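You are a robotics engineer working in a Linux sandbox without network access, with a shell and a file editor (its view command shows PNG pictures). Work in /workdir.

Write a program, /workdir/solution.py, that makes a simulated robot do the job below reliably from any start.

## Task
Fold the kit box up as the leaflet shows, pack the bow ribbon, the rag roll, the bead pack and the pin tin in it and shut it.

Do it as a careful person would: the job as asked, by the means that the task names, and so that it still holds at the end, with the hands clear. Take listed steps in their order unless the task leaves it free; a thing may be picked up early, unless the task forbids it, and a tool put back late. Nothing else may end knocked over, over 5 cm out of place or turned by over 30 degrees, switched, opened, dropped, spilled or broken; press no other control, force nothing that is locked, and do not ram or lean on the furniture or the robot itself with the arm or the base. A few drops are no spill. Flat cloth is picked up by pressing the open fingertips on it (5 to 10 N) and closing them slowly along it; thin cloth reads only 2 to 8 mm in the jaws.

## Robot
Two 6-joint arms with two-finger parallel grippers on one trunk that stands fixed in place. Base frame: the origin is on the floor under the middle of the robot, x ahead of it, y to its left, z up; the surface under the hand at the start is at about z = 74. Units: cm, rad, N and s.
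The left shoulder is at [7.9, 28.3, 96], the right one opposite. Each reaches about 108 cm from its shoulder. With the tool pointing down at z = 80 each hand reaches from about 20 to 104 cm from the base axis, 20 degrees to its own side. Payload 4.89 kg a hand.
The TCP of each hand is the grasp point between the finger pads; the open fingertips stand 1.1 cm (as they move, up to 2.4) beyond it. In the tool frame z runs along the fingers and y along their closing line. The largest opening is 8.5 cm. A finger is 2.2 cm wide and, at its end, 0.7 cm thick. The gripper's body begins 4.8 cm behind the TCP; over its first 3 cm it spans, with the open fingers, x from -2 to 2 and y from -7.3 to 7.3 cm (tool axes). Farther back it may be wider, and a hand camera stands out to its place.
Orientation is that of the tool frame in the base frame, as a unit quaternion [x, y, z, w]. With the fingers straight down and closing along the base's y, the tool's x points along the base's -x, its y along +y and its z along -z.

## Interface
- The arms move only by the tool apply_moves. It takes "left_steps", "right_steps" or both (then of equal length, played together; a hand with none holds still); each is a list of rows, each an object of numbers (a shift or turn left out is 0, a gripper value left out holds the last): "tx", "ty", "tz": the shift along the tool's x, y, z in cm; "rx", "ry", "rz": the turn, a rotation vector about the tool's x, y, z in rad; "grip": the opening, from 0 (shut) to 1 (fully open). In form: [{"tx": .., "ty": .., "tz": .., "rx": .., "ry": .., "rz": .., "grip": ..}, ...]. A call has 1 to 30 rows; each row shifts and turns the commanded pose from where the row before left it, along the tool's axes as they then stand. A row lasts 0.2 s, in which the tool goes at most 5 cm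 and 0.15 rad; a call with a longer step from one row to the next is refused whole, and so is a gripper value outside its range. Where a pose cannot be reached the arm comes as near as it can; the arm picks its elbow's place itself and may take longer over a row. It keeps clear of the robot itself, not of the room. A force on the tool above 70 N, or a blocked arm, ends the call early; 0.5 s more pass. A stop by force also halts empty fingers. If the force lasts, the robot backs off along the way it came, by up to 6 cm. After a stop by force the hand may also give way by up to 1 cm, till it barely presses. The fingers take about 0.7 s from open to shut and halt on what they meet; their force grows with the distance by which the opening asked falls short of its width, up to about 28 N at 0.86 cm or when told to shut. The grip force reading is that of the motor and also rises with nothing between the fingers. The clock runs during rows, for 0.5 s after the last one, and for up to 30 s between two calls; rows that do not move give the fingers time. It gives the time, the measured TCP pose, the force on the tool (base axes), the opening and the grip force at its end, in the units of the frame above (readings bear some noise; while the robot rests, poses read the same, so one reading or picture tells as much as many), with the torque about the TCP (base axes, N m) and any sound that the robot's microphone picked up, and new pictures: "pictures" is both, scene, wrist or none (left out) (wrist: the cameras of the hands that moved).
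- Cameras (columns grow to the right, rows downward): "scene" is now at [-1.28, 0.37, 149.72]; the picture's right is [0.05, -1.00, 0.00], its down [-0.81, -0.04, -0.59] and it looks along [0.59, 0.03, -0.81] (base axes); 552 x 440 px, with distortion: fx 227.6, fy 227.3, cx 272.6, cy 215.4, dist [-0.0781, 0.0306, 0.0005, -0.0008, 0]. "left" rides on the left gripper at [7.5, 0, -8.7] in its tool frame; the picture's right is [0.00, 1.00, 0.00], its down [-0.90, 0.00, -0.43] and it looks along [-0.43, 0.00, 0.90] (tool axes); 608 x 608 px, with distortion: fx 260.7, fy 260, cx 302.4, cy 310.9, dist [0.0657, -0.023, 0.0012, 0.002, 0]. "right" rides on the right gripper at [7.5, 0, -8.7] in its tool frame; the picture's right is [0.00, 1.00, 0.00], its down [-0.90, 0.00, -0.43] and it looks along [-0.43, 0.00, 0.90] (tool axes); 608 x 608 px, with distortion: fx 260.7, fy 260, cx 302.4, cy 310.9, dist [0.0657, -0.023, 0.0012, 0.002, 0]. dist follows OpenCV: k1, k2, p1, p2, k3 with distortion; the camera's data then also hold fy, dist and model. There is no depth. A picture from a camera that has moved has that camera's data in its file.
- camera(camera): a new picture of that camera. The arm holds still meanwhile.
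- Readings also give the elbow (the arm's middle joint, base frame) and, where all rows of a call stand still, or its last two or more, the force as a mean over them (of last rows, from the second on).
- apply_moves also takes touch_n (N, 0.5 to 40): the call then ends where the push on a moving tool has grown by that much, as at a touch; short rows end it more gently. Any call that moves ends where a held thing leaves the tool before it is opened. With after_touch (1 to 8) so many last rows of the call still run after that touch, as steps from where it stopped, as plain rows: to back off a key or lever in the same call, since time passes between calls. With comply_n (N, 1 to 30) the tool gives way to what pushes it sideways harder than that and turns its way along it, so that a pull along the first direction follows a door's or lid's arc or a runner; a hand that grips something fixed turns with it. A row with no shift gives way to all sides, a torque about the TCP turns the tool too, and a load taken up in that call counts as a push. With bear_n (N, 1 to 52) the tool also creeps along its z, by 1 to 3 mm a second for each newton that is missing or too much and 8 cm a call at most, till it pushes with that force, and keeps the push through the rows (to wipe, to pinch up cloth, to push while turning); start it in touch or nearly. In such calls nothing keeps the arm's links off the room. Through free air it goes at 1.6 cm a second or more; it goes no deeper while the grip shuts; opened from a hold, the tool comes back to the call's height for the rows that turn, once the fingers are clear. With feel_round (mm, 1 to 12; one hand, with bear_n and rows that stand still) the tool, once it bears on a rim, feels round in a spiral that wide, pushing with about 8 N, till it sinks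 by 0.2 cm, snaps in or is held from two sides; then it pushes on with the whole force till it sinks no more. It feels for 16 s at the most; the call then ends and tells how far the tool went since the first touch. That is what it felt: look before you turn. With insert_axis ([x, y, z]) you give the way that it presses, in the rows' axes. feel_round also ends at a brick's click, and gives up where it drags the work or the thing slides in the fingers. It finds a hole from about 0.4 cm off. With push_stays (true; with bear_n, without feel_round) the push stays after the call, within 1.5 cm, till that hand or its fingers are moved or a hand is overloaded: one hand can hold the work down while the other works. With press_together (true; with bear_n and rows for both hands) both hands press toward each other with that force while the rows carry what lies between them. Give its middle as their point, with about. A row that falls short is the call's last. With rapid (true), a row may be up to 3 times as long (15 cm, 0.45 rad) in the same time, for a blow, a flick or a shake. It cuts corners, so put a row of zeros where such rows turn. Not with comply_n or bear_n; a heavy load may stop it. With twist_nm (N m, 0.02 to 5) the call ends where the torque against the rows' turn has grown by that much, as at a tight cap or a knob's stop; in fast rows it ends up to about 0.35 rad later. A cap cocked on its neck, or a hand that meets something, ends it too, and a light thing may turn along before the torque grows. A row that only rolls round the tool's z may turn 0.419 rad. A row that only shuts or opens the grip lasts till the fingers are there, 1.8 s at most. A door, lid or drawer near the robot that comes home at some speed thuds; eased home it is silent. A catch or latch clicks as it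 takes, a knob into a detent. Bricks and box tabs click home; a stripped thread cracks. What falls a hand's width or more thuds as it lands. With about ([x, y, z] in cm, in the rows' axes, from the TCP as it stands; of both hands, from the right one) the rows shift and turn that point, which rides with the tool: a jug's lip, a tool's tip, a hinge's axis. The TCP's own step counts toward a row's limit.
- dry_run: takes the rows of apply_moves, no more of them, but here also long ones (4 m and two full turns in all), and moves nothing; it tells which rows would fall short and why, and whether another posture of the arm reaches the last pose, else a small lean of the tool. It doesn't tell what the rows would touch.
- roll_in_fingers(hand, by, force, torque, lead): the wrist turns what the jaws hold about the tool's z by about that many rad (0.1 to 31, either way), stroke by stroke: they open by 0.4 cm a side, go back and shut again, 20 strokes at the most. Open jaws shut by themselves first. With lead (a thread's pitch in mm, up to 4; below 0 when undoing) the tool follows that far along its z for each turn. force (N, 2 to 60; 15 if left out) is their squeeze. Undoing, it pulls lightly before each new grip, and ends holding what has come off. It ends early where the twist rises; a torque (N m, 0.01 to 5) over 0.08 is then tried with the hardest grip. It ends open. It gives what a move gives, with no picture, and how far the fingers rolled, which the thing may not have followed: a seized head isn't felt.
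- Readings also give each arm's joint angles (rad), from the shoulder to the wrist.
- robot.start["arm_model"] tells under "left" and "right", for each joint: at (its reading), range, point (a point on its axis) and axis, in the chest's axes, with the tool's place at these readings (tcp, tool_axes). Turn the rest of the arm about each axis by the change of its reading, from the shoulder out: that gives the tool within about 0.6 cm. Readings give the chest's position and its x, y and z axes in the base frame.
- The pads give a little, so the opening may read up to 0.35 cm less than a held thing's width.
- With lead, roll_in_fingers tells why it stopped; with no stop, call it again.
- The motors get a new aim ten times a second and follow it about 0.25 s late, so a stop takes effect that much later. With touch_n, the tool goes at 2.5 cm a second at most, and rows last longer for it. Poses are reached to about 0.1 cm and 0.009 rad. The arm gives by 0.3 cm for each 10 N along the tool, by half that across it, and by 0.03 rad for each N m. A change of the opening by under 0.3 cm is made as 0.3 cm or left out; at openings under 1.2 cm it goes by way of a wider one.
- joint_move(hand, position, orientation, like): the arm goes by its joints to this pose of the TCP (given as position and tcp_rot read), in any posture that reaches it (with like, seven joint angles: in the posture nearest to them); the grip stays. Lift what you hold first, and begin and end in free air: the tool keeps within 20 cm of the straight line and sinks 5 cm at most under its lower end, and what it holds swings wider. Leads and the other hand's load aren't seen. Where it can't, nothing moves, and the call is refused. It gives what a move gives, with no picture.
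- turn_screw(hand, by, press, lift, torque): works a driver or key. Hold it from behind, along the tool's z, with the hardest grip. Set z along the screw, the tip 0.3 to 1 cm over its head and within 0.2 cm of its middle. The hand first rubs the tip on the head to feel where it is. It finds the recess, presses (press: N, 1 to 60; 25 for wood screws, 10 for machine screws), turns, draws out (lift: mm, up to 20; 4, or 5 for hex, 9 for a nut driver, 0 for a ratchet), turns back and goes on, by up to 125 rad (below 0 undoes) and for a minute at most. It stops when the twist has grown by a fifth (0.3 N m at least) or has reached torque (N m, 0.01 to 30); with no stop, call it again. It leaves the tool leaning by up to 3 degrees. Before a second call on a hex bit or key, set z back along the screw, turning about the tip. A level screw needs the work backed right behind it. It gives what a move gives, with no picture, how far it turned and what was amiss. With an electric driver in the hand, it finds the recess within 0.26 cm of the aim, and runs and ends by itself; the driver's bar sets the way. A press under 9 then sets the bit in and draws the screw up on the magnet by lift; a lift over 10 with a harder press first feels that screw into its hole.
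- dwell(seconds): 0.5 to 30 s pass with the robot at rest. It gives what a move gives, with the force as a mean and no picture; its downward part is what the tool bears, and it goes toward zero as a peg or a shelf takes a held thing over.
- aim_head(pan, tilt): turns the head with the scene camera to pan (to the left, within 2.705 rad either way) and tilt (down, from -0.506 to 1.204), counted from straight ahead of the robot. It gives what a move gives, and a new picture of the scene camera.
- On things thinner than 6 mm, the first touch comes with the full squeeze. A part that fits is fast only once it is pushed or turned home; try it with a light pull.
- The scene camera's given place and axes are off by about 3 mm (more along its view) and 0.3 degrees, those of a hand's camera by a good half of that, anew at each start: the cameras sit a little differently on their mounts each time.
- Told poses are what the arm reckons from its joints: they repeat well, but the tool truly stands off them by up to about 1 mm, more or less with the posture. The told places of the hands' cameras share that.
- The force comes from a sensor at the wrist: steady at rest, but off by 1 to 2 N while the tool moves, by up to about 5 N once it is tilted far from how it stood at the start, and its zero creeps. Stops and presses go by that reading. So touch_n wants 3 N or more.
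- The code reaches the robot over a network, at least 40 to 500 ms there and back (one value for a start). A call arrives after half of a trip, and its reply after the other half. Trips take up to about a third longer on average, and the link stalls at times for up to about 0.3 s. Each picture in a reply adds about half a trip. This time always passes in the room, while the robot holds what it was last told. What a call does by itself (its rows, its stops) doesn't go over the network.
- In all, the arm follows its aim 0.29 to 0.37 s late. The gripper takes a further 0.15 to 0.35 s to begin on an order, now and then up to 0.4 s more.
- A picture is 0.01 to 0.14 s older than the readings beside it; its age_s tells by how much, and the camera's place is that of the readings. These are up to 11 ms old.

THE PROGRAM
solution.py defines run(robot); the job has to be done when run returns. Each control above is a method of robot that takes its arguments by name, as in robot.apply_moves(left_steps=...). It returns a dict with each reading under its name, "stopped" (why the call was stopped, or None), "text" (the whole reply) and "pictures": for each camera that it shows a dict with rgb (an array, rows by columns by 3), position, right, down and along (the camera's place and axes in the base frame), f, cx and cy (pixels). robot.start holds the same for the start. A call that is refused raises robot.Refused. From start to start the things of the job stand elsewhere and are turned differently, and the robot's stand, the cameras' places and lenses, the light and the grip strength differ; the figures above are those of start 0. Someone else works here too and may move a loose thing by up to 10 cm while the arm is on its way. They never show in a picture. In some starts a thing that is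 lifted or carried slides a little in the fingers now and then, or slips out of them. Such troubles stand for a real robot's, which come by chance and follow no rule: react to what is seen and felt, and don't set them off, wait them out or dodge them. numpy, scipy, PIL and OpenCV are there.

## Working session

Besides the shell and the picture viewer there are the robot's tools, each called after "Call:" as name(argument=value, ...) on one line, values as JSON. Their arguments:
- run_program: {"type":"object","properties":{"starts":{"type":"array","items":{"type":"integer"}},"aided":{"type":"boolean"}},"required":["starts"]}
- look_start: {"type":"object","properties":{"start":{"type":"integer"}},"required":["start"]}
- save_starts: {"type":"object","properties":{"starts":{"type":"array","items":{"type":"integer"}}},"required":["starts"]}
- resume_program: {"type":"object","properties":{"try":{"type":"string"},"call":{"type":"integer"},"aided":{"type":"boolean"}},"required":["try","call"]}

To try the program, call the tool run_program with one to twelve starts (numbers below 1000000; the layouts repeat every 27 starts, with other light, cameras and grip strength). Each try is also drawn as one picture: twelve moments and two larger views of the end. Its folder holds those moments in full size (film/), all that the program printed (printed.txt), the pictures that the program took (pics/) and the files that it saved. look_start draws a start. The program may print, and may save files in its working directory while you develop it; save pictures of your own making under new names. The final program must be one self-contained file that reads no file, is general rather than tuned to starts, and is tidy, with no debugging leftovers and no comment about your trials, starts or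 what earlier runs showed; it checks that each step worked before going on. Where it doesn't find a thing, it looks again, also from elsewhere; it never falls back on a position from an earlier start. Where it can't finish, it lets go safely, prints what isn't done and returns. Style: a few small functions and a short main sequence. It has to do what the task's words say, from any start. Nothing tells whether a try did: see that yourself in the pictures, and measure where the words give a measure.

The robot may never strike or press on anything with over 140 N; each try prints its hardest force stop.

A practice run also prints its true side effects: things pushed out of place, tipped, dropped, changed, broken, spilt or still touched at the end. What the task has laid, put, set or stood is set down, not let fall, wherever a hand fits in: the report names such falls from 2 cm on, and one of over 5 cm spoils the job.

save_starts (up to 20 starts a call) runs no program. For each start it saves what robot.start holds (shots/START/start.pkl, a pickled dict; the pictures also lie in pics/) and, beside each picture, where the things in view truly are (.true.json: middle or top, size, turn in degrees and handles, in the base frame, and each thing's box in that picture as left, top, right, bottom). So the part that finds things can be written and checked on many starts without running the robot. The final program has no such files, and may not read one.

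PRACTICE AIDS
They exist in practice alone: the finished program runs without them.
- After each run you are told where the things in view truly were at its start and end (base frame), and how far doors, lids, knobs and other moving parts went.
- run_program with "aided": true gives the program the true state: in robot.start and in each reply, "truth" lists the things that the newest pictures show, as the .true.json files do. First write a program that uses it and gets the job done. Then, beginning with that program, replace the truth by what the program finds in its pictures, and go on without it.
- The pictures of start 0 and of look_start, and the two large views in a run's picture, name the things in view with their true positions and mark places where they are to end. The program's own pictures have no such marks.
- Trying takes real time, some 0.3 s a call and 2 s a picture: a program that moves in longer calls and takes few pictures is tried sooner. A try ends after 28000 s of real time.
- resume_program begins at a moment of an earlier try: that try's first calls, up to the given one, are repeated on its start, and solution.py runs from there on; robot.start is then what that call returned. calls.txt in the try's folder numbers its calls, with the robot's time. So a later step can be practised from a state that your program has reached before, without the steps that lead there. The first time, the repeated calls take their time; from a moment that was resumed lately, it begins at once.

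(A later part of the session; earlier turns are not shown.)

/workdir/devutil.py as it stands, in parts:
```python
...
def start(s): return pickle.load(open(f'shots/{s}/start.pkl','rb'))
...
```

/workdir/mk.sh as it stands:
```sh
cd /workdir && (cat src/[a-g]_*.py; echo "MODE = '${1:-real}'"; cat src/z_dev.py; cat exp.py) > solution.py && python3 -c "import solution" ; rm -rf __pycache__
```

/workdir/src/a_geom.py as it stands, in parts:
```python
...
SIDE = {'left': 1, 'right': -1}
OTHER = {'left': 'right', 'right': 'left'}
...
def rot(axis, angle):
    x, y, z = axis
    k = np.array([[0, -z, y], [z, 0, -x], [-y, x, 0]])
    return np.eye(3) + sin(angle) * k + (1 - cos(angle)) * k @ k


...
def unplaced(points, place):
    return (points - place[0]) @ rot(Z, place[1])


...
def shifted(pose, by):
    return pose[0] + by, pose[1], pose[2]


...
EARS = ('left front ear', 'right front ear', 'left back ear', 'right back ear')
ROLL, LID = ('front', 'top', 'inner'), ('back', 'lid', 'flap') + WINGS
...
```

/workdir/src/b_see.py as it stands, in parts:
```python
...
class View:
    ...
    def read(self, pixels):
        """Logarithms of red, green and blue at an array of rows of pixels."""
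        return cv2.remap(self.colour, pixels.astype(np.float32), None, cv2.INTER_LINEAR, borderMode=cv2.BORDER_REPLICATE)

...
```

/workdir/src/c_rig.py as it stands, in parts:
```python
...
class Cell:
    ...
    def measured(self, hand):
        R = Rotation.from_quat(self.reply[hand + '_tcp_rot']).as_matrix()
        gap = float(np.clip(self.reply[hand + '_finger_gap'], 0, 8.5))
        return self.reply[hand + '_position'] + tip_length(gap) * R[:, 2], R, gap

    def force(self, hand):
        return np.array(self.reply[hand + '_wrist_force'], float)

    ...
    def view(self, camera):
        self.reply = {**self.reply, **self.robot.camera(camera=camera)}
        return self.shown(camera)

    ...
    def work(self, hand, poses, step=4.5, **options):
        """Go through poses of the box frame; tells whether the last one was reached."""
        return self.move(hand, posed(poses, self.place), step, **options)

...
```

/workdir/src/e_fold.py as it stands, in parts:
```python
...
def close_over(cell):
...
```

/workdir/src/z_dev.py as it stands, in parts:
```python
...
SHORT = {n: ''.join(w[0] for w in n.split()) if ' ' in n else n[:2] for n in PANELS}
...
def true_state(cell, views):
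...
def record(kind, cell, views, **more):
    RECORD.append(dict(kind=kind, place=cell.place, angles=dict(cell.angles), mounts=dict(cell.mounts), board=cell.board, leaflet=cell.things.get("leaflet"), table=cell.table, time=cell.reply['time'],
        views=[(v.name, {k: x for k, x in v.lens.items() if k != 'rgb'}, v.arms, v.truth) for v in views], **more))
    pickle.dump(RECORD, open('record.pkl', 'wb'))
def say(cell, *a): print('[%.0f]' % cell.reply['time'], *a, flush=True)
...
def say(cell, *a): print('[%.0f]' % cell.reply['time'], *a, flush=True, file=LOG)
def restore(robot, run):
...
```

```bash
cd /workdir; cat src/z_dev.py; ls runs | tail -30; tail -60 runs/096_start59/log.txt | cut -c1-330
```

```text
# ---------------------------------------------------------------- DEV
import pickle, sys, time
np.set_printoptions(precision=1, suppress=True, linewidth=200)
TRUE, RECORD, VERBOSE = {}, [], ('tuck_in', 'push_lid')
TNAME = {'front': 'front wall', 'top': 'wall top', 'inner': 'inner wall', 'back': 'back wall', 'flap': 'lid flap', 'left wing': 'left lid wing', 'right wing': 'right lid wing'}
PIVOT = {'base': (0, 0), 'front': (0, -9.16), 'top': (0, -14.46), 'inner': (0, -15.14), 'back': (0, 9.16), 'lid': (0, 14.45), 'flap': (0, 31.75), 'left side': (-10.15, 0), 'right side': (10.15, 0), 'left wing': (-9.7, 23.1), 'right wing': (9.7, 23.1),
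 'left front ear': (-12.88, -8.82), 'right front ear': (12.88, -8.82), 'left back ear': (-12.88, 8.82), 'right back ear': (12.88, 8.82)}
SHORT = {n: ''.join(w[0] for w in n.split()) if ' ' in n else n[:2] for n in PANELS}
def tname(n): return 'kit box' if n == 'base' else 'kit box ' + TNAME.get(n, n)
_shown = Cell.shown
def shown(self, camera):
    v = _shown(self, camera); tr = self.reply.get('truth') or []
    if isinstance(tr, dict): tr = tr.get('things', [])
    v.truth = {t['name']: t for t in tr}; TRUE.update(v.truth); v.time = self.reply['time']
    return v
Cell.shown = shown
def true_state(cell, views):
    new = {}
    for v in views: new.update(v.truth)
    angles = dict(cell.angles); known = {n: new[tname(n)]['now'] for n in PANELS if n != 'base' and tname(n) in new}
    angles.update(known); P, Q = [], []
    for n, (parent, crease, way, _) in PANELS.items():
        t = new.get(tname(n))
        if t: P.append(on_panel(parent or 'base', angles, np.array([*PIVOT[n], 0.15]))[:2]); Q.append(t.get('pivot', t['centre'])[:2])
    if len(P) < 3: return None, angles, known
    P, Q = np.array(P), np.array(Q); p, q = P - P.mean(0), Q - Q.mean(0)
    yaw = np.degrees(np.arctan2((p[:, 0] * q[:, 1] - p[:, 1] * q[:, 0]).sum(), (p * q).sum()))
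    yaw = cell.place[1] + (yaw - cell.place[1] + 180) % 360 - 180
    return (np.r_[Q.mean(0) - rot(Z, yaw)[:2, :2] @ P.mean(0), TABLE], yaw), angles, known
def record(kind, cell, views, **more):
    RECORD.append(dict(kind=kind, place=cell.place, angles=dict(cell.angles), mounts=dict(cell.mounts), board=cell.board, leaflet=cell.things.get("leaflet"), table=cell.table, time=cell.reply['time'],
        views=[(v.name, {k: x for k, x in v.lens.items() if k != 'rgb'}, v.arms, v.truth) for v in views], **more))
    pickle.dump(RECORD, open('record.pkl', 'wb'))
def say(cell, *a): print('[%.0f]' % cell.reply['time'], *a, flush=True)
_move = Cell.move
def move(self, hand, poses, step=4.5, holding=False, **options):
    done = _move(self, hand, poses, step, holding, **options)
    extra = [l for l in self.reply['text'].split('\n') if l and not l.startswith(('time', 'left_', 'right_', 'chest', 'head', 'left joints', 'right joints')) and not l.startswith('stops so far')]
    if 'touch_n' not in options: extra = [l for l in extra if 'changed by as much' not in l]
    f = sys._getframe(1); f = f.f_back if f.f_code.co_name in ('work', 'move') else f
    if extra and ('bear_n' not in options or not done): say(self, '   !', hand, f.f_code.co_name, f.f_lineno, ' | '.join(extra)[:200], self.force(hand) @ rot(Z, self.place[1]))
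    elif norm(self.force(hand)) > 45 or f.f_code.co_name in VERBOSE: say(self, '   ! force', hand, f.f_code.co_name, f.f_lineno, self.force(hand) @ rot(Z, self.place[1]), 'gap %.1f' % self.reply[hand + '_finger_gap'])
    return done
Cell.move = move
_approach = approach
def approach(cell, task):
    c = _approach(cell, task); say(cell, sys._getframe(1).f_code.co_name, c.hand, 'room %.1f cost %.1f' % (c.room, c.job.cost)); return c
_slide = slide
def slide(cell, step):
    say(cell, 'slide', step); goal = stepped(cell.place, step); _slide(cell, step)
    say(cell, '   short by', (goal[0] - cell.place[0])[:2], '%.0f' % (goal[1] - cell.place[1]))
def changes(a, b): return ' '.join('%s=%.0f' % (SHORT[n], b[n]) for n in PANELS if abs(a[n] - b[n]) > 2)
_measure, _fit, _unmoved, _note_goods, _transfer, SCORES = measure, fit, unmoved, note_goods, transfer, []
def fit(*a):
    out = _fit(*a); SCORES.append(out[0]); return out
def measure(cell, views, expected):
    before, old = cell.place, {**cell.angles, **{n: -99 for n in expected}}; SCORES.clear()
    place, angles, known = true_state(cell, views)
    record('measure', cell, views, expected=expected, true=(place, known), trust=cell.trust)
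    ok = _measure(cell, views, expected); err = ''
    if place:
        d = np.r_[unplaced(cell.place[0], place)[:2], cell.place[1] - place[1]]
        err = ' '.join('%s:%.0f/%.0f' % (SHORT[n], cell.angles[n], a) for n, a in known.items() if abs(cell.angles[n] - a) > 3.5) + (' OFF %s' % d if norm(d * [1, 1, 0.4]) > 0.3 else '')
    say(cell, '      ', changes(old, cell.angles) if ok else 'NO FIT', 'moved %.1f %.1f %.1f' % (*unplaced(cell.place[0], before)[:2], cell.place[1] - before[1]), 's', *['%.2f' % s for s in SCORES], '|| ' + err if err else '')
    return ok
def unmoved(cell, hand, least=0.5):
    ok = _unmoved(cell, hand, least); views = [cell.shown(hand)]; place, angles, known = true_state(cell, views)
    record('glance', cell, views, true=(place, known))
    if not ok: say(cell, '   glance says moved', place and (place[0] - cell.place[0])[:2])
    return ok
def note_goods(cell, view, near):
    old = dict(cell.goods); _note_goods(cell, view, near); record('goods', cell, [view], near=near, goods=dict(cell.goods)); out = []
    for n, p in cell.goods.items():
        t = view.truth.get(n)
        if old.get(n) is not p: out.append(n.split()[-1][:3] + ('*' if packed(cell, n) else '') + (' err %s' % (p[0] - t['centre'])[:2] if t and norm((p[0] - t['centre'])[:2]) > 0.6 else '') + (' jump %.1f' % norm(old[n][0] - p[0]) if n in old and norm(old[n][0] - p[0]) > 1.3 else ''))
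    say(cell, '   goods', sys._getframe(1).f_code.co_name, ', '.join(out))
def transfer(cell, hand, take, path, put, width):
    _transfer(cell, hand, take, path, put, width); say(cell, 'transfer', hand, width, 'gap %.1f' % cell.reply[hand + '_finger_gap'], 'high %.1f' % (cell.aim[hand][0] - put[0])[2], cell.force(hand))
_stand_clear = stand_clear
def stand_clear(cell):
    import traceback
    say(cell, 'END', sys._getframe(1).f_code.co_name, FAILS[-1:], changes(dict.fromkeys(PANELS, 0), cell.angles), 'cpu %.0f' % time.process_time()); _stand_clear(cell)
import builtins, os
LOG = open('log.txt', 'w') if os.path.basename(sys.argv[0]) != '-c' and not os.path.exists('src') else sys.stdout
def say(cell, *a): print('[%.0f]' % cell.reply['time'], *a, flush=True, file=LOG)
def restore(robot, run):
    cell = Cell(robot); past = [r for r in pickle.load(open(f'/workdir/runs/{run}/record.pkl', 'rb')) if r['time'] <= robot.start['time'] + 0.5]
    last = [r for r in past if r['kind'] == 'measure'][-1]
    cell.place, cell.angles, cell.board, cell.mounts = last['true'][0] or last['place'], {**last['angles'], **last['true'][1]}, last['board'], last['mounts']; cell.trust = last.get('trust', cell.trust)
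    for r in past:
        for v in r['views']: TRUE.update(v[3])
    leaf = TRUE.get('box leaflet')
    cell.avoid(board=placed(sheet(BOARD + 0.9 * Z), cell.board), goods=placed(sheet(rectangle(-3, 3, -15.5, 15.5, 3.4)), cell.board))
    if 'leaflet' in last: cell.avoid(leaflet=last['leaflet']); cell.table = last['table']; cell.avoid(walls=wall_points(cell.table))
    return cell
def traced(cell, hand, poses, every=2, step=4.5, tag='', pics=()):
    for i in range(0, len(poses), every):
        cell.work(hand, poses[i:i + every], step)
        got = unplaced(cell.measured(hand)[0], cell.place) - poses[i:i + every][-1][0]
        say(cell, tag, i, cell.force(hand) @ rot(Z, cell.place[1]), 'tq', 100 * np.array(cell.reply[hand + '_wrist_torque']) @ rot(Z, cell.place[1]), 'gap %.2f ff %.0f' % (cell.reply[hand + '_finger_gap'], cell.reply[hand + '_finger_force']), 'off mm', 10 * got)
        if i in pics:
            v = cell.view(hand); say(cell, '    ', {SHORT[n]: round(v.truth[tname(n)]['now']) for n in PANELS if n != 'base' and tname(n) in v.truth})
FAILS = []
Failed.__init__ = lambda self, *a: (FAILS.append(a[0]), print('      failed:', a[0], [sys._getframe(k).f_code.co_name for k in (1, 2, 3)], file=LOG, flush=True))[0]
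088_start31
088_start33
088_start34
088_start36
088_start43
088_start45
088_start46
088_start47
088_start48
088_start49
088_start52
089_start52
090_start36
091_start31
092_start31
093_start31
094_start31
095_start31
096_start54
096_start56
096_start59
096_start61
096_start62
096_start64
096_start65
096_start66
096_start73
096_start77
096_start78
096_start80
[2347]    ! force left tuck_in 1412 [1.3 1.4 0.8] gap 5.1
[2349]    ! force left tuck_in 1414 [1.9 1.7 9. ] gap 5.2
[2350]    ! force right tuck_in 1415 [ 1.3 -1.  -0.6] gap 6.9
[2403]        ba=49 li=46 fl=82 lbe=102 rbe=104 moved 0.2 -2.3 1.9 s 0.56 || ba:49/45 lbe:102/94 rbe:104/94 OFF [-0.1  0.8  0.4]
[2423] close_over left room 1.5 cost 0.0
[2425]    ! force left push_lid 1389 [1.3 1.7 1.1] gap 0.0
[2429]    ! right push_lid 1390 stopped in row 17 (right hand): the force on the tool passed its limit at 72 N (the readings are from after the stop); the commanded pose is now the measured one [2.  5.2 3.4]
[2430]    ! force left push_lid 1391 [1.3 1.8 0.4] gap 0.0
[2433]    ! force right push_lid 1392 [1.1 1.9 5.1] gap 7.3
[2434]    ! force left push_lid 1393 [1.3 1.5 0.9] gap 4.1
[2434]    glance says moved [-0.7  5.2]
[2458]        ba=50 li=53 fl=85 moved -0.5 -6.3 6.3 s 0.42 0.77 || lbe:102/94 rbe:102/94
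      failed: the lid does not stay shut ['shut_lid', 'persist', 'run']
[2458] END persist ['the lid does not stay shut'] fr=90 to=90 in=90 ba=50 li=53 fl=85 ls=90 lw=95 lfe=90 lbe=102 rs=90 rw=95 rfe=90 rbe=102 cpu 206
[2500]        ba=51 li=52 fl=85 moved 0.1 0.1 0.0 s 0.71 || lbe:102/94 rbe:102/94
[2517] close_over left room 1.5 cost 0.0
[2519]    ! force left push_lid 1389 [2.1 2.  0.9] gap 0.0
[2524]    ! force right push_lid 1390 [-0.1  9.7  6.5] gap 7.6
[2526]    ! force left push_lid 1391 [2.  2.3 1.1] gap 0.0
[2529]    ! force right push_lid 1392 [-0.7  3.6  9.6] gap 7.6
[2530]    ! force left push_lid 1393 [1.8 1.9 0.7] gap 4.1
[2534]    ! force left tuck_in 1409 [1.4 0.3 1.6] gap 4.4
[2536]    ! force right tuck_in 1410 [ 0.8 -0.9 -0.2] gap 6.9
[2540]    ! force left tuck_in 1411 [1.7 2.2 0.9] gap 3.5
[2545]    ! force left tuck_in 1412 [1.7 1.5 1.4] gap 5.1
[2547]    ! force left tuck_in 1414 [ 4.2 -0.5 10.6] gap 5.2
[2549]    ! force right tuck_in 1415 [ 0.5 -1.  -0.8] gap 6.9
[2593]        ba=62 li=44 fl=94 lw=92 moved -0.7 -2.0 4.9 s 0.60 || ba:62/52 li:44/53 fl:94/85 lbe:102/94 rbe:102/94 OFF [-0.1  0.8  0.2]
[2608] close_over left room 1.5 cost 0.0
[2610]    ! force left push_lid 1389 [2.3 1.5 1.5] gap 0.0
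[2614]    ! force right push_lid 1390 [-1.5 10.5  8.5] gap 7.8
[2615]    ! force left push_lid 1391 [2.  2.2 1. ] gap 0.0
[2618]    ! force right push_lid 1392 [-0.3  6.  16.3] gap 7.8
[2620]    ! force left push_lid 1393 [1.9 1.2 1. ] gap 4.1
[2622]    ! force left tuck_in 1409 [1.3 0.9 2.5] gap 4.4
[2625]    ! force right tuck_in 1410 [ 1.1  0.4 -0.6] gap 6.9
[2629]    ! left tuck_in 1411 heard: thud, thud [2.4 1.9 1. ]
[2635]    ! force left tuck_in 1412 [2.3 1.5 1.9] gap 5.2
[2636]    ! force left tuck_in 1414 [2.5 1.  8.1] gap 5.2
[2638]    ! force right tuck_in 1415 [ 1.3 -1.  -0.9] gap 6.9
[2682]        ba=53 li=52 fl=86 moved -0.4 -2.7 4.4 s 0.74 || lbe:102/94 rbe:102/94
[2698] close_over left room 1.5 cost 0.0
[2700]    ! force left push_lid 1389 [2.1 2.2 1.1] gap 0.0
[2705]    ! force right push_lid 1390 [ 0.5 11.9  6.9] gap 7.6
[2707]    ! force left push_lid 1391 [2.  1.8 0.8] gap 0.0
[2710]    ! force right push_lid 1392 [1.4 1.4 4. ] gap 7.0
[2711]    ! force left push_lid 1393 [1.7 1.5 1.3] gap 4.1
[2715]    ! force left tuck_in 1409 [ 6.  -1.  53.6] gap 6.2
[2717]    ! force right tuck_in 1410 [ 0.5 -0.8 -0.5] gap 7.0
[2721]    ! force left tuck_in 1411 [  2.2 -14.2  47.7] gap 6.7
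[2722]    ! left tuck_in 1412 stopped in row 3 (left hand): the force on the tool changed by as much as was asked; the commanded pose now lies on the row's line, as far along as the tool got [1.8 1.2 5.6]
[2724]    ! force right tuck_in 1415 [ 0.6 -1.1 -0.8] gap 7.0
[2727]    ! force left tuck_in 1420 [ 1.8  1.8 -0.2] gap 7.0
[2741]    ! left travel 629 heard: thud, thud [1.8 2.2 2.4]
[2746]        NO FIT moved 0.0 0.0 0.0 s 0.04 0.19 
[2777]        NO FIT moved 0.0 0.0 0.0 s 0.06 0.19 
[2811]        NO FIT moved 0.0 0.0 0.0 s 0.07 0.17 
[2852]        NO FIT moved 0.0 0.0 0.0 s 0.07 0.16 
      failed: the box is not to be seen as it should be ['look', 'close_over', 'shut_lid']
[2852] END run ['the box is not to be seen as it should be'] fr=90 to=90 in=90 ba=50 li=40 fl=72 ls=90 lw=94 lfe=90 lbe=102 rs=90 rw=94 rfe=90 rbe=102 cpu 355
```

```bash
cd /workdir; for s in 59 61 66 54 73; do echo == $s; grep -n "close_over\|tuck_in\|push_lid\|raise_lid\| ba=\|press_lid" runs/096_start$s/log.txt | tail -n +1 | awk 'NR<=24' | cut -c1-260; done; grep -n -i "lid\|flap\|back wall" runs/096_start59/printed.txt | head
```

```text
== 59
88:[1637]        ba=34 lbe=90 rbe=90 moved 0.1 0.0 0.4 s 0.66 
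108:[1786] raise_lid right room 2.5 cost 0.5
109:[1805]        ba=43 li=18 rbe=93 moved 0.1 0.0 0.8 s 0.75 
111:[1851]        ba=42 li=18 fl=69 moved 0.0 -0.0 0.1 s 0.75 
113:[1877] close_over left room 1.5 cost 0.0
114:[1878]    ! force left push_lid 1389 [1.  1.4 2.6] gap 0.0
115:[1884]    ! force right push_lid 1390 [0.5 0.2 0.4] gap 7.0
116:[1885]    ! force left push_lid 1391 [ 0.7  1.8 -0.1] gap 0.0
117:[1887]    ! force right push_lid 1392 [ 1.5 -0.4  1.7] gap 7.0
118:[1889]    ! force left push_lid 1393 [1.1 1.4 0.8] gap 4.1
119:[1892]    ! force left tuck_in 1409 [0.8 1.5 1.6] gap 4.5
120:[1894]    ! force right tuck_in 1410 [ 0.9  0.5 -0.6] gap 7.0
121:[1898]    ! force left tuck_in 1411 [1.1 0.7 1.6] gap 3.5
122:[1904]    ! force left tuck_in 1412 [0.8 0.9 2.7] gap 5.2
123:[1905]    ! force left tuck_in 1414 [1.5 0.9 6.1] gap 5.2
124:[1907]    ! force right tuck_in 1415 [ 1.1 -0.4 -1. ] gap 7.0
125:[1959]        ba=50 li=54 fl=56 lbe=89 rbe=89 moved -0.1 0.2 0.3 s 0.76 ||  OFF [ 0.  -2.6  0.1]
126:[1984] close_over left room 1.5 cost 0.0
127:[1986]    ! force left push_lid 1389 [0.9 1.5 0.2] gap 0.0
128:[1990]    ! right push_lid 1390 stopped in row 16 (right hand): the force on the tool passed its limit at 76 N (the readings are from after the stop); the commanded pose is now the measured one [0.5 3.2 7.9]
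129:[1992]    ! force left push_lid 1391 [1.  1.4 0.2] gap 0.0
130:[1994]    ! force right push_lid 1392 [1.3 1.4 2.9] gap 6.9
131:[1995]    ! force left push_lid 1393 [1.  0.9 1.1] gap 4.0
132:[1998]    ! force left tuck_in 1409 [1.  0.2 3.3] gap 4.4
== 61
83:[1580]        ba=32 rw=91 rbe=89 moved -0.1 0.2 -0.2 s 0.61 
103:[1740] raise_lid right room 2.5 cost 0.5
104:[1759]        ba=39 li=18 rw=94 moved 0.2 -0.0 1.1 s 0.72 
106:[1804]        ba=38 li=19 fl=69 moved -0.2 0.1 -0.2 s 0.73 
108:[1831] close_over left room 1.5 cost 0.0
109:[1833]    ! force left push_lid 1389 [-0.4  0.9 -0.6] gap 0.0
110:[1838]    ! force right push_lid 1390 [ 1.1 -0.5  1.8] gap 7.0
111:[1840]    ! force left push_lid 1391 [-0.4  0.8 -1.1] gap 0.0
112:[1842]    ! force right push_lid 1392 [ 1.5 -1.3  3.5] gap 7.0
113:[1844]    ! force left push_lid 1393 [ 0.1  0.2 -0.5] gap 4.1
114:[1848]    ! force left tuck_in 1409 [-0.3  0.1  0.1] gap 4.5
115:[1850]    ! force right tuck_in 1410 [0.1 0.5 0.6] gap 7.0
116:[1854]    ! force left tuck_in 1411 [ 0.1 -1.6  0.1] gap 3.6
117:[1859]    ! left tuck_in 1412 stopped in row 22 (left hand): the force on the tool changed by as much as was asked; the commanded pose now lies on the row's line, as far along as the tool got [-0.9  0.1  1.9]
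118:[1860]    ! force right tuck_in 1415 [ 1.4 -1.1  0.8] gap 7.0
119:[1863]    ! force left tuck_in 1420 [-0.4 -0.1  0. ] gap 6.3
120:[1883]        ba=60 li=49 fl=67 lw=97 lbe=99 rbe=96 moved -0.0 -2.1 -0.0 s 0.64 || ba:60/52 li:49/55 fl:67/71 lw:97/93 lbe:99/89 rbe:96/89 OFF [-0.1  0.8 -0. ]
121:[1903] close_over left room 1.5 cost 0.0
122:[1905]    ! force left push_lid 1389 [ 1.1 -6.6 17.4] gap 0.0
123:[1909]    ! right push_lid 1390 stopped in row 16 (right hand): the force on the tool passed its limit at 76 N (the readings are from after the stop); the commanded pose is now the measured one [1.4 6.5 6.7]
124:[1910]    ! force left push_lid 1391 [-0.3  0.8 -1. ] gap 0.0
125:[1912]    ! force right push_lid 1392 [ 0.7  3.6 10.5] gap 7.3
126:[1916]    ! force left push_lid 1393 [-0.8 -0.4 -0.3] gap 4.1
127:[1919]    ! force left tuck_in 1409 [ 0.4 -1.1  1.4] gap 4.5
== 66
82:[1673]        ba=35 rbe=91 moved 0.1 0.0 0.1 s 0.74 || to:90/82 in:90/97 fl:66/71
105:[1820] raise_lid left room 2.5 cost 0.3
106:[1856]        ba=41 li=19 fl=69 moved 0.3 0.3 1.2 s 0.74 || to:90/83 in:90/97
108:[1888]        ba=41 li=18 fl=70 moved 0.1 0.2 0.4 s 0.76 || to:90/83 in:90/97
110:[1905] close_over left room 2.0 cost 0.0
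111:[1907]    ! force left push_lid 1389 [-0.1  1.1  1.4] gap 0.0
112:[1912]    ! force right push_lid 1390 [-0.2  1.2  2.4] gap 7.0
113:[1914]    ! force left push_lid 1391 [-0.1  1.8  0.7] gap 0.0
114:[1916]    ! force right push_lid 1392 [0.1 0.9 2.7] gap 7.0
115:[1917]    ! force left push_lid 1393 [-0.3  1.   0.5] gap 4.1
116:[1921]    ! force left tuck_in 1409 [0.2 1.5 1.7] gap 4.4
117:[1923]    ! force right tuck_in 1410 [0.5 1.6 0.8] gap 7.0
118:[1927]    ! force left tuck_in 1411 [ 0.1 -0.2  1.8] gap 3.6
119:[1929]    ! left tuck_in 1412 stopped in row 9 (left hand): the force on the tool changed by as much as was asked; the commanded pose now lies on the row's line, as far along as the tool got [0.8 0.9 3.7]
120:[1931]    ! force right tuck_in 1415 [0.3 0.7 0.5] gap 7.0
121:[1935]    ! force left tuck_in 1420 [0.4 1.3 0.7] gap 6.2
122:[1950]        ba=47 li=42 fl=71 moved 0.0 0.4 -0.3 s 0.77 || to:90/83 in:90/97
123:[1972] close_over left room 2.0 cost 0.0
124:[1974]    ! force left push_lid 1389 [0.3 1.2 1.4] gap 0.0
125:[1979]    ! force right push_lid 1390 [-0.9  3.   8.3] gap 7.2
126:[1980]    ! force left push_lid 1391 [0.  1.1 0.8] gap 0.0
127:[1983]    ! force right push_lid 1392 [0.5 1.1 0.8] gap 7.0
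128:[1984]    ! force left push_lid 1393 [0.6 1.3 0.8] gap 4.0
129:[1988]    ! force left tuck_in 1409 [0.  1.5 1.2] gap 4.4
== 54
106:[2012]        ba=30 lbe=88 rbe=87 moved 0.0 0.1 -0.0 s 0.68 || fl:67/70
129:[2178] raise_lid right room 2.5 cost 0.4
130:[2197]        ba=36 li=19 fl=69 moved -0.2 0.3 -0.9 s 0.73 
131:[2216] close_over left room 1.5 cost 0.0
132:[2219]    ! force left push_lid 1389 [ 0.5 -1.5  2.2] gap 0.0
133:[2224]    ! force right push_lid 1390 [-0.7 -0.3  3.4] gap 7.0
134:[2226]    ! force left push_lid 1391 [ 1.1 -1.1  1.2] gap 0.0
135:[2228]    ! force right push_lid 1392 [-0.8 -1.1  5.1] gap 7.0
136:[2229]    ! force left push_lid 1393 [ 0.  -0.5  1.2] gap 4.1
137:[2233]    ! force left tuck_in 1409 [-0.3 -0.9  2.3] gap 4.5
138:[2235]    ! force right tuck_in 1410 [-1.1 -0.2  1.3] gap 7.0
139:[2239]    ! force left tuck_in 1411 [-0.3 -3.2  3.3] gap 3.5
140:[2244]    ! force left tuck_in 1412 [-0.1 -1.1  1.8] gap 5.2
141:[2246]    ! force left tuck_in 1414 [ 0.  -1.6  1.9] gap 5.2
142:[2248]    ! force right tuck_in 1415 [-1.4 -0.7  1.7] gap 7.0
143:[2298]        ba=88 li=94 fl=45 moved -0.1 0.0 0.3 s 0.81 || fl:45/86
144:[2298] END run [] fr=90 to=90 in=90 ba=88 li=94 fl=45 ls=90 lw=91 lfe=90 lbe=89 rs=90 rw=93 rfe=90 rbe=88 cpu 95
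== 73
89:[1736]        ba=29 moved 0.6 0.1 0.0 s 0.75 
106:[1889] raise_lid right room 2.5 cost 0.4
107:[1908]        ba=35 li=19 lbe=92 moved -0.5 0.2 -1.4 s 0.78 
109:[1952]        ba=36 li=17 fl=71 lbe=90 moved -0.1 -0.0 0.0 s 0.77 
111:[1973] close_over left room 1.5 cost 0.0
112:[1976]    ! force left push_lid 1389 [-1.4 -0.3 -1. ] gap 0.0
113:[1981]    ! force right push_lid 1390 [-0.7 -0.9  2.3] gap 7.0
114:[1983]    ! force left push_lid 1391 [-1.4 -1.  -0.9] gap 0.0
115:[1985]    ! force right push_lid 1392 [-0.1 -1.9  3.2] gap 7.0
116:[1987]    ! force left push_lid 1393 [-1.4 -1.2 -0.8] gap 4.1
117:[1991]    ! force left tuck_in 1409 [-0.9 -1.4  0.9] gap 4.4
118:[1993]    ! force right tuck_in 1410 [-0.6 -0.9  1.4] gap 7.0
119:[1997]    ! force left tuck_in 1411 [-2.1 -3.1  0. ] gap 3.6
120:[2003]    ! left tuck_in 1412 stopped in row 24 (left hand): the force on the tool changed by as much as was asked; the commanded pose now lies on the row's line, as far along as the tool got [-1.1 -1.  -0.3]
121:[2005]    ! force right tuck_in 1415 [-0.6 -2.   1. ] gap 7.0
122:[2008]    ! force left tuck_in 1420 [-1.1 -1.4 -0.7] gap 6.2
123:[2023]        ba=89 li=94 fl=72 lbe=81 rbe=84 moved 0.0 -0.0 0.1 s 0.81 || fl:72/87 lbe:81/90 rbe:84/90
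124:[2023] END run [] fr=90 to=90 in=90 ba=89 li=94 fl=72 ls=90 lw=93 lfe=90 lbe=81 rs=90 rw=96 rfe=90 rbe=84 cpu 145
1:Stopped because the box is not to be seen as it should be. Not done: shut the lid
```

```bash
cd /workdir; cat pic.py mont.py; ls runs/096_start59; python3 - <<'E'
import re
L=open('runs/096_start59/calls.txt').read().split('\n')
print(len(L))
for l in L[600:640]: print(l[:200])
E
```

```text
"""python3 pic.py RUN t0 t1 -> numbers of pictures taken between these times"""
import sys,glob,pickle,json,numpy as np
d=glob.glob(f'runs/{sys.argv[1]}*')[0]; t0,t1=map(float,sys.argv[2:4])
cams={f:np.array(json.load(open(f))['position']) for f in sorted(glob.glob(d+'/pics/*.json')) if 'true' not in f}
seen=set()
for r in pickle.load(open(d+'/record.pkl','rb')):
    if t0<=r['time']<=t1:
        out=[]
        for v in r['views']:
            out.append('|'.join(f.split('/')[-1][:-5].split('_')[0] for f,p in cams.items() if np.abs(p-v[1]['position']).max()<0.011))
        print('%.0f'%r['time'],r['kind'],*out)
import sys,glob,cv2,numpy as np
d=glob.glob(f"runs/{sys.argv[1]}*")[0]; size=int(sys.argv[2]); ims=[]
for n in sys.argv[3:]:
    f=glob.glob(f'{d}/pics/{n}*.png')[0]; im=cv2.imread(f); im=cv2.resize(im,(size,size*im.shape[0]//im.shape[1]),interpolation=cv2.INTER_AREA)
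    im=np.pad(im,((0,size-im.shape[0]),(0,0),(0,0))); cv2.putText(im,n,(5,20),0,0.6,(0,255,255),2); ims.append(im)
c=min(len(ims),max(1,1250//size))
while len(ims)%c: ims.append(0*ims[0])
cv2.imwrite('m1.png',np.vstack([np.hstack(ims[i:i+c]) for i in range(0,len(ims),c)]))
calls.txt
film
film.png
log.txt
pics
printed.txt
record.pkl
solution.py
787
601 2065.8 s apply_moves
602 2066.9 s apply_moves
603 2067.0 s camera
604 2102.9 s apply_moves
605 2104.4 s apply_moves
606 2109.9 s apply_moves
607 2110.0 s camera
608 2111.8 s apply_moves
609 2115.2 s apply_moves
610 2116.4 s apply_moves
611 2119.3 s apply_moves
612 2120.7 s apply_moves
613 2120.8 s camera
614 2124.2 s apply_moves
615 2126.4 s apply_moves
616 2129.9 s apply_moves
617 2135.4 s apply_moves
618 2136.9 s apply_moves
619 2138.6 s apply_moves
620 2169.2 s dwell
621 2171.2 s apply_moves
622 2173.3 s apply_moves
623 2180.0 s apply_moves
624 2181.2 s apply_moves
625 2184.3 s apply_moves
626 2184.4 s camera
627 2190.5 s apply_moves
628 2190.6 s camera
629 2211.2 s apply_moves
630 2218.0 s apply_moves
631 2221.3 s apply_moves
632 2225.3 s apply_moves
633 2228.6 s apply_moves
634 2228.8 s camera
635 2235.6 s apply_moves
636 2237.9 s apply_moves
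637 2238.1 s camera
638 2251.5 s apply_moves
639 2255.0 s apply_moves
640 2261.7 s apply_moves
```

```bash
cd /workdir; python3 pic.py 096_start59 1840 1970; python3 pic.py 096_start61 1800 1890; python3 pic.py 096_start66 1900 1955;  python3 - <<'E'
import pickle,numpy as np
np.set_printoptions(precision=1,suppress=True)
for run,t0,t1 in (('096_start59',1840,1970),('096_start61',1800,1890),('096_start66',1880,1955),('096_start54',2190,2240),('096_start73',1950,2000)):
    print(run)
    for r in pickle.load(open(f'runs/{run}/record.pkl','rb')):
        if t0<=r['time']<=t1 and 'true' in r:
            p,k=r['true']
            print(' %.0f'%r['time'],r['kind'],'place',r['place'][0][:2],'%.1f'%r['place'][1],'true',p and p[0][:2],p and '%.1f'%p[1],{n:round(a) for n,a in k.items() if n in('back','lid','flap','left wing','right wing','left back ear','right back ear','left side','right side')})
E
awk '$2>1870 && $2<1965' runs/096_start59/calls.txt
```

```text
1851 measure 606 609
1877 glance 614
1889 glance 620
1959 measure 634 636
1804 measure 584 587
1831 glance 593
1844 glance 599
1883 measure 608 611
1905 glance 602
1917 glance 608
1950 measure 618 620
096_start59
 1851 measure place [ 46.5 -47.2] -179.4 true [ 46.5 -47.1] -179.4 {'back': 42, 'lid': 18, 'flap': 70, 'left side': 89, 'left wing': 95, 'left back ear': 92, 'right side': 90, 'right wing': 95, 'right back ear': 93}
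 1877 glance place [ 46.4 -47.2] -179.3 true [ 46.5 -47.1] -179.4 {'lid': 18, 'flap': 70, 'left wing': 95, 'right wing': 95}
 1889 glance place [ 46.4 -46.9] -179.3 true [ 46.5 -47. ] -179.2 {'back': 90, 'lid': 63, 'flap': 70, 'left side': 89, 'left wing': 95, 'left back ear': 92, 'right side': 90, 'right wing': 95, 'right back ear': 93}
 1959 measure place [ 46.4 -46.9] -179.3 true [ 46.5 -49.7] -179.1 {'lid': 52, 'flap': 58, 'left side': 89, 'left wing': 95, 'right side': 90, 'right wing': 95}
096_start61
 1804 measure place [ 42.5 -49. ] -180.0 true [ 42.7 -49. ] -180.2 {'back': 38, 'lid': 18, 'flap': 70, 'left side': 90, 'left wing': 94, 'left back ear': 91, 'right side': 90, 'right wing': 93, 'right back ear': 90}
 1831 glance place [ 42.7 -49.1] -180.2 true [ 42.7 -49.1] -180.2 {'lid': 18, 'flap': 70, 'left side': 90, 'left wing': 94, 'right wing': 93}
 1844 glance place [ 42.7 -48.8] -180.2 true [ 42.7 -48.9] -180.5 {'back': 90, 'lid': 63, 'flap': 70, 'left side': 90, 'left wing': 94, 'left back ear': 91, 'right side': 90, 'right wing': 93, 'right back ear': 90}
 1883 measure place [ 42.7 -48.8] -180.2 true [ 42.7 -45.8] -180.2 {'back': 52, 'lid': 55, 'flap': 71, 'left side': 90, 'left wing': 93, 'left back ear': 89, 'right side': 90, 'right wing': 92, 'right back ear': 89}
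096_start66
 1888 measure place [69. 16.] -141.5 true [69.1 15.8] -141.2 {'back': 42, 'lid': 17, 'flap': 71, 'left side': 90, 'left wing': 92, 'left back ear': 91, 'right side': 90, 'right wing': 97, 'right back ear': 92}
 1905 glance place [69.1 15.8] -141.1 true [69.1 15.9] -141.2 {'lid': 17, 'flap': 71, 'left wing': 92, 'right wing': 97}
 1917 glance place [68.9 16. ] -141.1 true [69.1 15.9] -141.9 {'back': 90, 'lid': 59, 'flap': 71, 'left wing': 92, 'left back ear': 91, 'right side': 90, 'right wing': 96, 'right back ear': 92}
 1950 measure place [68.9 16. ] -141.1 true [69.1 15.8] -141.6 {'back': 47, 'lid': 42, 'flap': 72, 'left side': 90, 'left wing': 92, 'left back ear': 91, 'right side': 90, 'right wing': 96, 'right back ear': 90}
096_start54
 2197 measure place [63.9 -2. ] -127.3 true [64.2 -2. ] -128.3 {'back': 37, 'lid': 18, 'flap': 70, 'left side': 90, 'left wing': 91, 'left back ear': 90, 'right side': 90, 'right wing': 94, 'right back ear': 90}
 2216 glance place [64.3 -2.1] -128.1 true [64.2 -2. ] -128.3 {'lid': 18, 'flap': 70, 'left wing': 91, 'right wing': 94}
 2229 glance place [64.  -1.9] -128.1 true [64.1 -1.9] -127.6 {'back': 90, 'lid': 63, 'flap': 70, 'left side': 90, 'left wing': 91, 'left back ear': 90, 'right side': 90, 'right wing': 94, 'right back ear': 90}
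096_start73
 1952 measure place [ 84.  -12.2] -170.4 true [ 84.  -12.1] -170.4 {'back': 35, 'lid': 18, 'flap': 71, 'left wing': 92, 'left back ear': 91, 'right side': 90, 'right wing': 95, 'right back ear': 91}
 1973 glance place [ 84.  -12.1] -170.4 true [ 84.  -12.2] -170.4 {'lid': 18, 'flap': 71, 'left wing': 92, 'right wing': 95}
 1987 glance place [ 84.  -11.8] -170.4 true [ 83.9 -11.8] -170.4 {'back': 90, 'lid': 64, 'flap': 71, 'left side': 89, 'left wing': 92, 'left back ear': 91, 'right side': 90, 'right wing': 95, 'right back ear': 90}
553 1875.0 s apply_moves
554 1876.7 s apply_moves
555 1876.8 s camera
556 1878.5 s apply_moves
557 1884.1 s apply_moves
558 1885.2 s apply_moves
559 1887.3 s apply_moves
560 1888.8 s apply_moves
561 1888.9 s camera
562 1892.3 s apply_moves
563 1894.5 s apply_moves
564 1898.0 s apply_moves
565 1903.5 s apply_moves
566 1905.0 s apply_moves
567 1906.8 s apply_moves
568 1937.4 s dwell
569 1939.3 s apply_moves
570 1941.4 s apply_moves
571 1948.2 s apply_moves
572 1950.1 s apply_moves
573 1953.2 s apply_moves
574 1953.3 s camera
575 1959.0 s apply_moves
576 1959.1 s camera
```

```bash
cd /workdir; ls -la runs/096_start59/film runs/096_start61/film; tail -2 runs/096_start61/calls.txt; ls runs/096_start59/pics | awk -F_ '$1>=614 && $1<=636' | grep png; grep -n "" runs/096_start59/printed.txt | head -20
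```

```text
runs/096_start59/film:
total 2152
drwxr-xr-x 2 agent agent   4096 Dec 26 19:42 .
drwxr-xr-x 4 agent agent   4096 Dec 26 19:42 ..
-rw-r--r-- 1 agent agent 209448 Jan  1  1970 00_0s.png
-rw-r--r-- 1 agent agent 170646 Jan  1  1970 01_50s.png
-rw-r--r-- 1 agent agent 175248 Jan  1  1970 02_117s.png
-rw-r--r-- 1 agent agent 175924 Jan  1  1970 03_229s.png
-rw-r--r-- 1 agent agent 173168 Jan  1  1970 04_399s.png
-rw-r--r-- 1 agent agent 181737 Jan  1  1970 05_634s.png
-rw-r--r-- 1 agent agent 172284 Jan  1  1970 06_944s.png
-rw-r--r-- 1 agent agent 178203 Jan  1  1970 07_1173s.png
-rw-r--r-- 1 agent agent 177461 Jan  1  1970 08_1452s.png
-rw-r--r-- 1 agent agent 181318 Jan  1  1970 09_1892s.png
-rw-r--r-- 1 agent agent 184441 Jan  1  1970 10_2336s.png
-rw-r--r-- 1 agent agent 185690 Jan  1  1970 11_2900s.png

runs/096_start61/film:
total 2088
drwxr-xr-x 2 agent agent   4096 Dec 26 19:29 .
drwxr-xr-x 4 agent agent   4096 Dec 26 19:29 ..
-rw-r--r-- 1 agent agent 191346 Jan  1  1970 00_0s.png
-rw-r--r-- 1 agent agent 167985 Jan  1  1970 01_55s.png
-rw-r--r-- 1 agent agent 172239 Jan  1  1970 02_124s.png
-rw-r--r-- 1 agent agent 170437 Jan  1  1970 03_192s.png
-rw-r--r-- 1 agent agent 170408 Jan  1  1970 04_352s.png
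-rw-r--r-- 1 agent agent 172371 Jan  1  1970 05_555s.png
-rw-r--r-- 1 agent agent 173400 Jan  1  1970 06_866s.png
-rw-r--r-- 1 agent agent 176148 Jan  1  1970 07_1124s.png
-rw-r--r-- 1 agent agent 174332 Jan  1  1970 08_1393s.png
-rw-r--r-- 1 agent agent 169765 Jan  1  1970 09_1644s.png
-rw-r--r-- 1 agent agent 177078 Jan  1  1970 10_2033s.png
-rw-r--r-- 1 agent agent 184254 Jan  1  1970 11_2415s.png
669 2410.8 s apply_moves
670 2414.7 s apply_moves
614_left.png
620_left.png
634_left.png
636_left.png
1:Stopped because the box is not to be seen as it should be. Not done: shut the lid
```

```bash
cd /workdir; python3 - <<'E'
import cv2
im=cv2.imread('runs/096_start59/film/09_1892s.png'); print(im.shape)
cv2.imwrite('m1.png',cv2.resize(im,None,fx=1200/im.shape[1],fy=1200/im.shape[1],interpolation=cv2.INTER_CUBIC))
E
```

```text
(400, 640, 3)
```

View /workdir/m1.png

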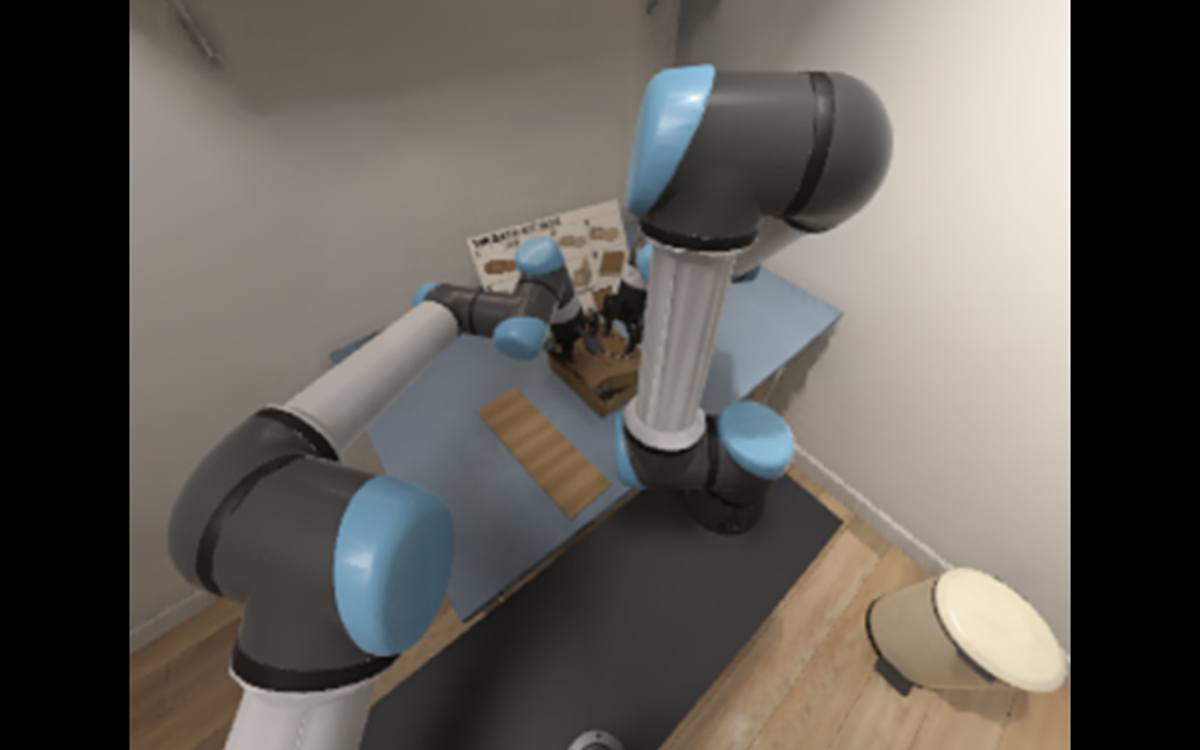

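```bash
cd /workdir; cat > exp.py <<'E'

def peek(cell, hand, tag):
    out = {}
    for h in SIDE:
        v = cell.view(h); out.update(v.truth)
    v.truth = out
    place, angles, known = true_state(cell, [v])
    say(cell, tag, {SHORT[n]: round(a) for n, a in known.items() if n in LID + EARS[2:]}, 'box', place and unplaced(place[0], cell.place)[:2], 'tip', unplaced(cell.measured(hand)[0], cell.place), 'F', cell.force(hand) @ rot(Z, cell.place[1]), cell.force(OTHER[hand]) @ rot(Z, cell.place[1]))
VERBOSE = ()
def tuck_in(cell, hand, above, tuck, down, stop):
    rear = OTHER[hand]
    cell.work(hand, tuck[:8], step=2); peek(cell, hand, 'met')
    cell.work(rear, [shifted(stop, Y + 4 * Z), shifted(stop, Y), stop], step=2); peek(cell, hand, 'stop')
    cell.work(hand, tuck[8:15]); peek(cell, hand, 'f88')
    cell.work(hand, tuck[15:22]); peek(cell, hand, 'f108')
    cell.work(hand, tuck[22:], touch_n=10); peek(cell, hand, 't167')
    cell.work(hand, down[:7], touch_n=10); peek(cell, hand, 't171')
    cell.work(hand, down[7:14], touch_n=10); peek(cell, hand, 't175')
    cell.work(hand, down[14:]); peek(cell, hand, 't181')
    raise SystemExit
def run(robot):
    cell = restore(robot, '096_start59')
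    try: close_over(cell)
    except SystemExit: pass
E
sh mk.sh real
```

```text
(no output)
```

Call:
resume_program(try="096_start59", call=555, aided=true)

```text
start 59: the program ran to its end; ended at 1916 s after 33 calls; force stops 0; side effects: kit back is still touched; kit lid is still touched; picture: runs/097_start59/film.png
truly, at the start (base frame, cm): kit box middle [34.8, -53.3, 74.1], turned -171.0 degrees; bow ribbon middle [26.6, -23.5, 76.1], turned -87.0 degrees; kit box inside top [34.8, -53.5, 74.3], turned -171.0 degrees; rag roll middle [35.1, -23.0, 76.2], turned -87.0 degrees; bead pack middle [43.3, -22.5, 76.1], turned -87.0 degrees; pin tin middle [51.6, -22.0, 76.0], turned -87.0 degrees; kit box left side middle [47.4, -51.3, 74.1], turned to 0.0 degrees (shut 90.0, open 0.0); kit box back wall middle [36.7, -65.0, 74.1], turned to -0.0 degrees (shut 90.0, open 0.0); kit box left back ear middle [49.3, -62.9, 74.1], turned to 0.0 degrees (shut 90.0, open 0.0); kit box front wall middle [32.9, -41.7, 74.1], turned to -0.0 degrees (shut 90.0, open 0.0); kit box left front ear middle [45.6, -39.7, 74.1], turned to -0.0 degrees (shut 90.0, open 0.0); kit box wall top middle [32.4, -38.7, 74.1], turned to -0.0 degrees (shut 90.0, open 0.0); kit box right side middle [22.1, -55.4, 74.1], turned to 0.0 degrees (shut 90.0, open 0.0); kit box inner wall middle [32.0, -35.8, 74.1], turned to -0.0 degrees (shut 90.0, open 0.0); kit box right back ear middle [24.0, -67.0, 74.1], turned to 0.0 degrees (shut 90.0, open 0.0); kit box right front ear middle [20.3, -43.8, 74.1], turned to -0.0 degrees (shut 90.0, open 0.0)
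truly, at the end (base frame, cm): kit box middle [46.5, -46.7, 74.1], turned -180.0 degrees; kit box wall top middle [46.4, -37.8, 79.5], turned to 89.2 degrees (shut 90.0, open 0.0); kit box back wall middle [46.5, -55.9, 76.8], turned to 88.0 degrees (shut 90.0, open 0.0); kit box lid flap middle [46.4, -38.7, 76.9], turned to 86.6 degrees (shut 90.0, open 0.0); kit box inner wall middle [46.4, -38.2, 76.9], turned to 90.0 degrees (shut 90.0, open 0.0); kit box front wall middle [46.4, -37.5, 76.8], turned to 89.5 degrees (shut 90.0, open 0.0); kit box lid middle [46.5, -47.4, 79.3], turned to 93.3 degrees (shut 90.0, open 0.0); kit box right front ear middle [39.2, -37.9, 76.8], turned to 89.6 degrees (shut 90.0, open 0.0); kit box right lid wing middle [37.0, -47.1, 77.2], turned to 95.2 degrees (shut 90.0, open 0.0); kit box right side middle [36.3, -46.8, 76.8], turned to 89.7 degrees (shut 90.0, open 0.0); kit box left side middle [56.6, -46.6, 76.8], turned to 89.5 degrees (shut 90.0, open 0.0); goods board middle [39.1, -22.7, 74.4], turned -87.0 degrees; box leaflet middle [73.6, -53.7, 87.3], turned -100.0 degrees
truly, parts that move: kit box left side turns from 90 (shut) to 0 (open) degrees: 0 at the start, 0 to 146.8 on the way, 89.5 at the end; kit box back wall turns from 90 (shut) to 0 (open) degrees: -0 at the start, -2.8 to 90.9 on the way, 88 at the end; kit box left back ear turns from 90 (shut) to 0 (open) degrees: 0 at the start, -26.2 to 156.9 on the way, 92.5 at the end; kit box front wall turns from 90 (shut) to 0 (open) degrees: -0 at the start, -4.5 to 90.6 on the way, 89.5 at the end; kit box left front ear turns from 90 (shut) to 0 (open) degrees: -0 at the start, -25.9 to 157.6 on the way, 89.6 at the end; kit box wall top turns from 90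 (shut) to 0 (open) degrees: -0 at the start, -0.5 to 97.5 on the way, 89.2 at the end; kit box right side turns from 90 (shut) to 0 (open) degrees: 0 at the start, 0 to 145.5 on the way, 89.7 at the end; kit box inner wall turns from 90 (shut) to 0 (open) degrees: -0 at the start, -0.1 to 108.8 on the way, 90 at the end
```

```bash
cd /workdir; cat runs/097_start59/log.txt | cut -c1-260
```

```text
[1880] close_over left room 1.5 cost 0.0
[1896] met {'ba': 90, 'li': 67, 'fl': 70, 'lw': 95, 'lbe': 92, 'rw': 95, 'rbe': 93} box [-0.   0.1] tip [ 0.1 -6.6 10.7] F [1.4 2.2 1.4] [ 0.6 -0.  -1.4]
[1898] stop {'ba': 90, 'li': 67, 'fl': 70, 'lw': 95, 'rw': 95} box [-0.  0.] tip [ 0.1 -6.6 10.7] F [1.1 1.8 2.1] [ 0.3  0.8 -2. ]
[1902] f88 {'ba': 90, 'li': 68, 'fl': 87, 'lw': 95, 'rw': 95} box [0. 0.] tip [ 0.1 -6.1 10.3] F [-0.2  0.2  1.6] [ 0.3  0.8 -1.7]
[1905] f108 {'ba': 90, 'li': 69, 'fl': 103, 'lw': 95, 'rw': 95} box [0. 0.] tip [ 0.1 -5.8  9.8] F [-0.  -0.7  1.6] [ 0.8  2.1 -1.7]
[1907] t167 {'ba': 90, 'li': 77, 'fl': 104, 'rw': 95} box [0. 0.] tip [ 0.1 -5.9  7.7] F [ 1.6 -1.   2.1] [ 0.5  2.5 -1.7]
[1910] t171 {'ba': 89, 'li': 82, 'fl': 95, 'rw': 95, 'rbe': 93} box [ 0.  -0.1] tip [ 0.1 -6.9  7. ] F [0.3 1.7 1.9] [ 0.6 -0.3 -1.5]
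[1913] t175 {'ba': 88, 'li': 87, 'fl': 91, 'rw': 95} box [ 0.  -0.1] tip [ 0.1 -7.2  6.3] F [1.  1.5 1.1] [ 0.6  0.4 -1.4]
[1915] t181 {'ba': 88, 'li': 93, 'fl': 87, 'rw': 95} box [ 0.  -0.2] tip [ 0.  -7.2  4.9] F [0.7 1.4 2. ] [ 0.7  0.2 -1.3]
```

```bash
cd /workdir; cat > exp.py <<'E'

def peek(cell, hand, tag):
    out = {}
    for h in SIDE:
        v = cell.view(h); out.update(v.truth)
    v.truth = out
    place, angles, known = true_state(cell, [v])
    say(cell, tag, {SHORT[n]: round(a) for n, a in known.items() if n in LID + EARS[2:]}, 'box', place and unplaced(place[0], cell.place)[:2], 'tip', unplaced(cell.measured(hand)[0], cell.place), 'F', cell.force(hand) @ rot(Z, cell.place[1]), cell.force(OTHER[hand]) @ rot(Z, cell.place[1]))
def tuck_in(cell, hand, above, tuck, down, stop):
    rear = OTHER[hand]
    cell.work(hand, tuck[:8], step=2)
    cell.work(rear, [shifted(stop, Y + 4 * Z), shifted(stop, Y), stop], step=2)
    cell.work(hand, tuck[8:22]); peek(cell, hand, 'f108')
    tucked = cell.work(hand, tuck[22:] + down[:-4], touch_n=10); peek(cell, hand, 'down')
    raise SystemExit
def run(robot):
    cell = restore(robot, '096_start59')
    last = [r for r in pickle.load(open('/workdir/runs/096_start59/record.pkl', 'rb')) if r['time'] <= robot.start['time'] + 0.5][-1]
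    cell.place, cell.angles = last['place'], last['angles']
    try: close_over(cell)
    except SystemExit: pass
E
sh mk.sh real
```

```text
(no output)
```

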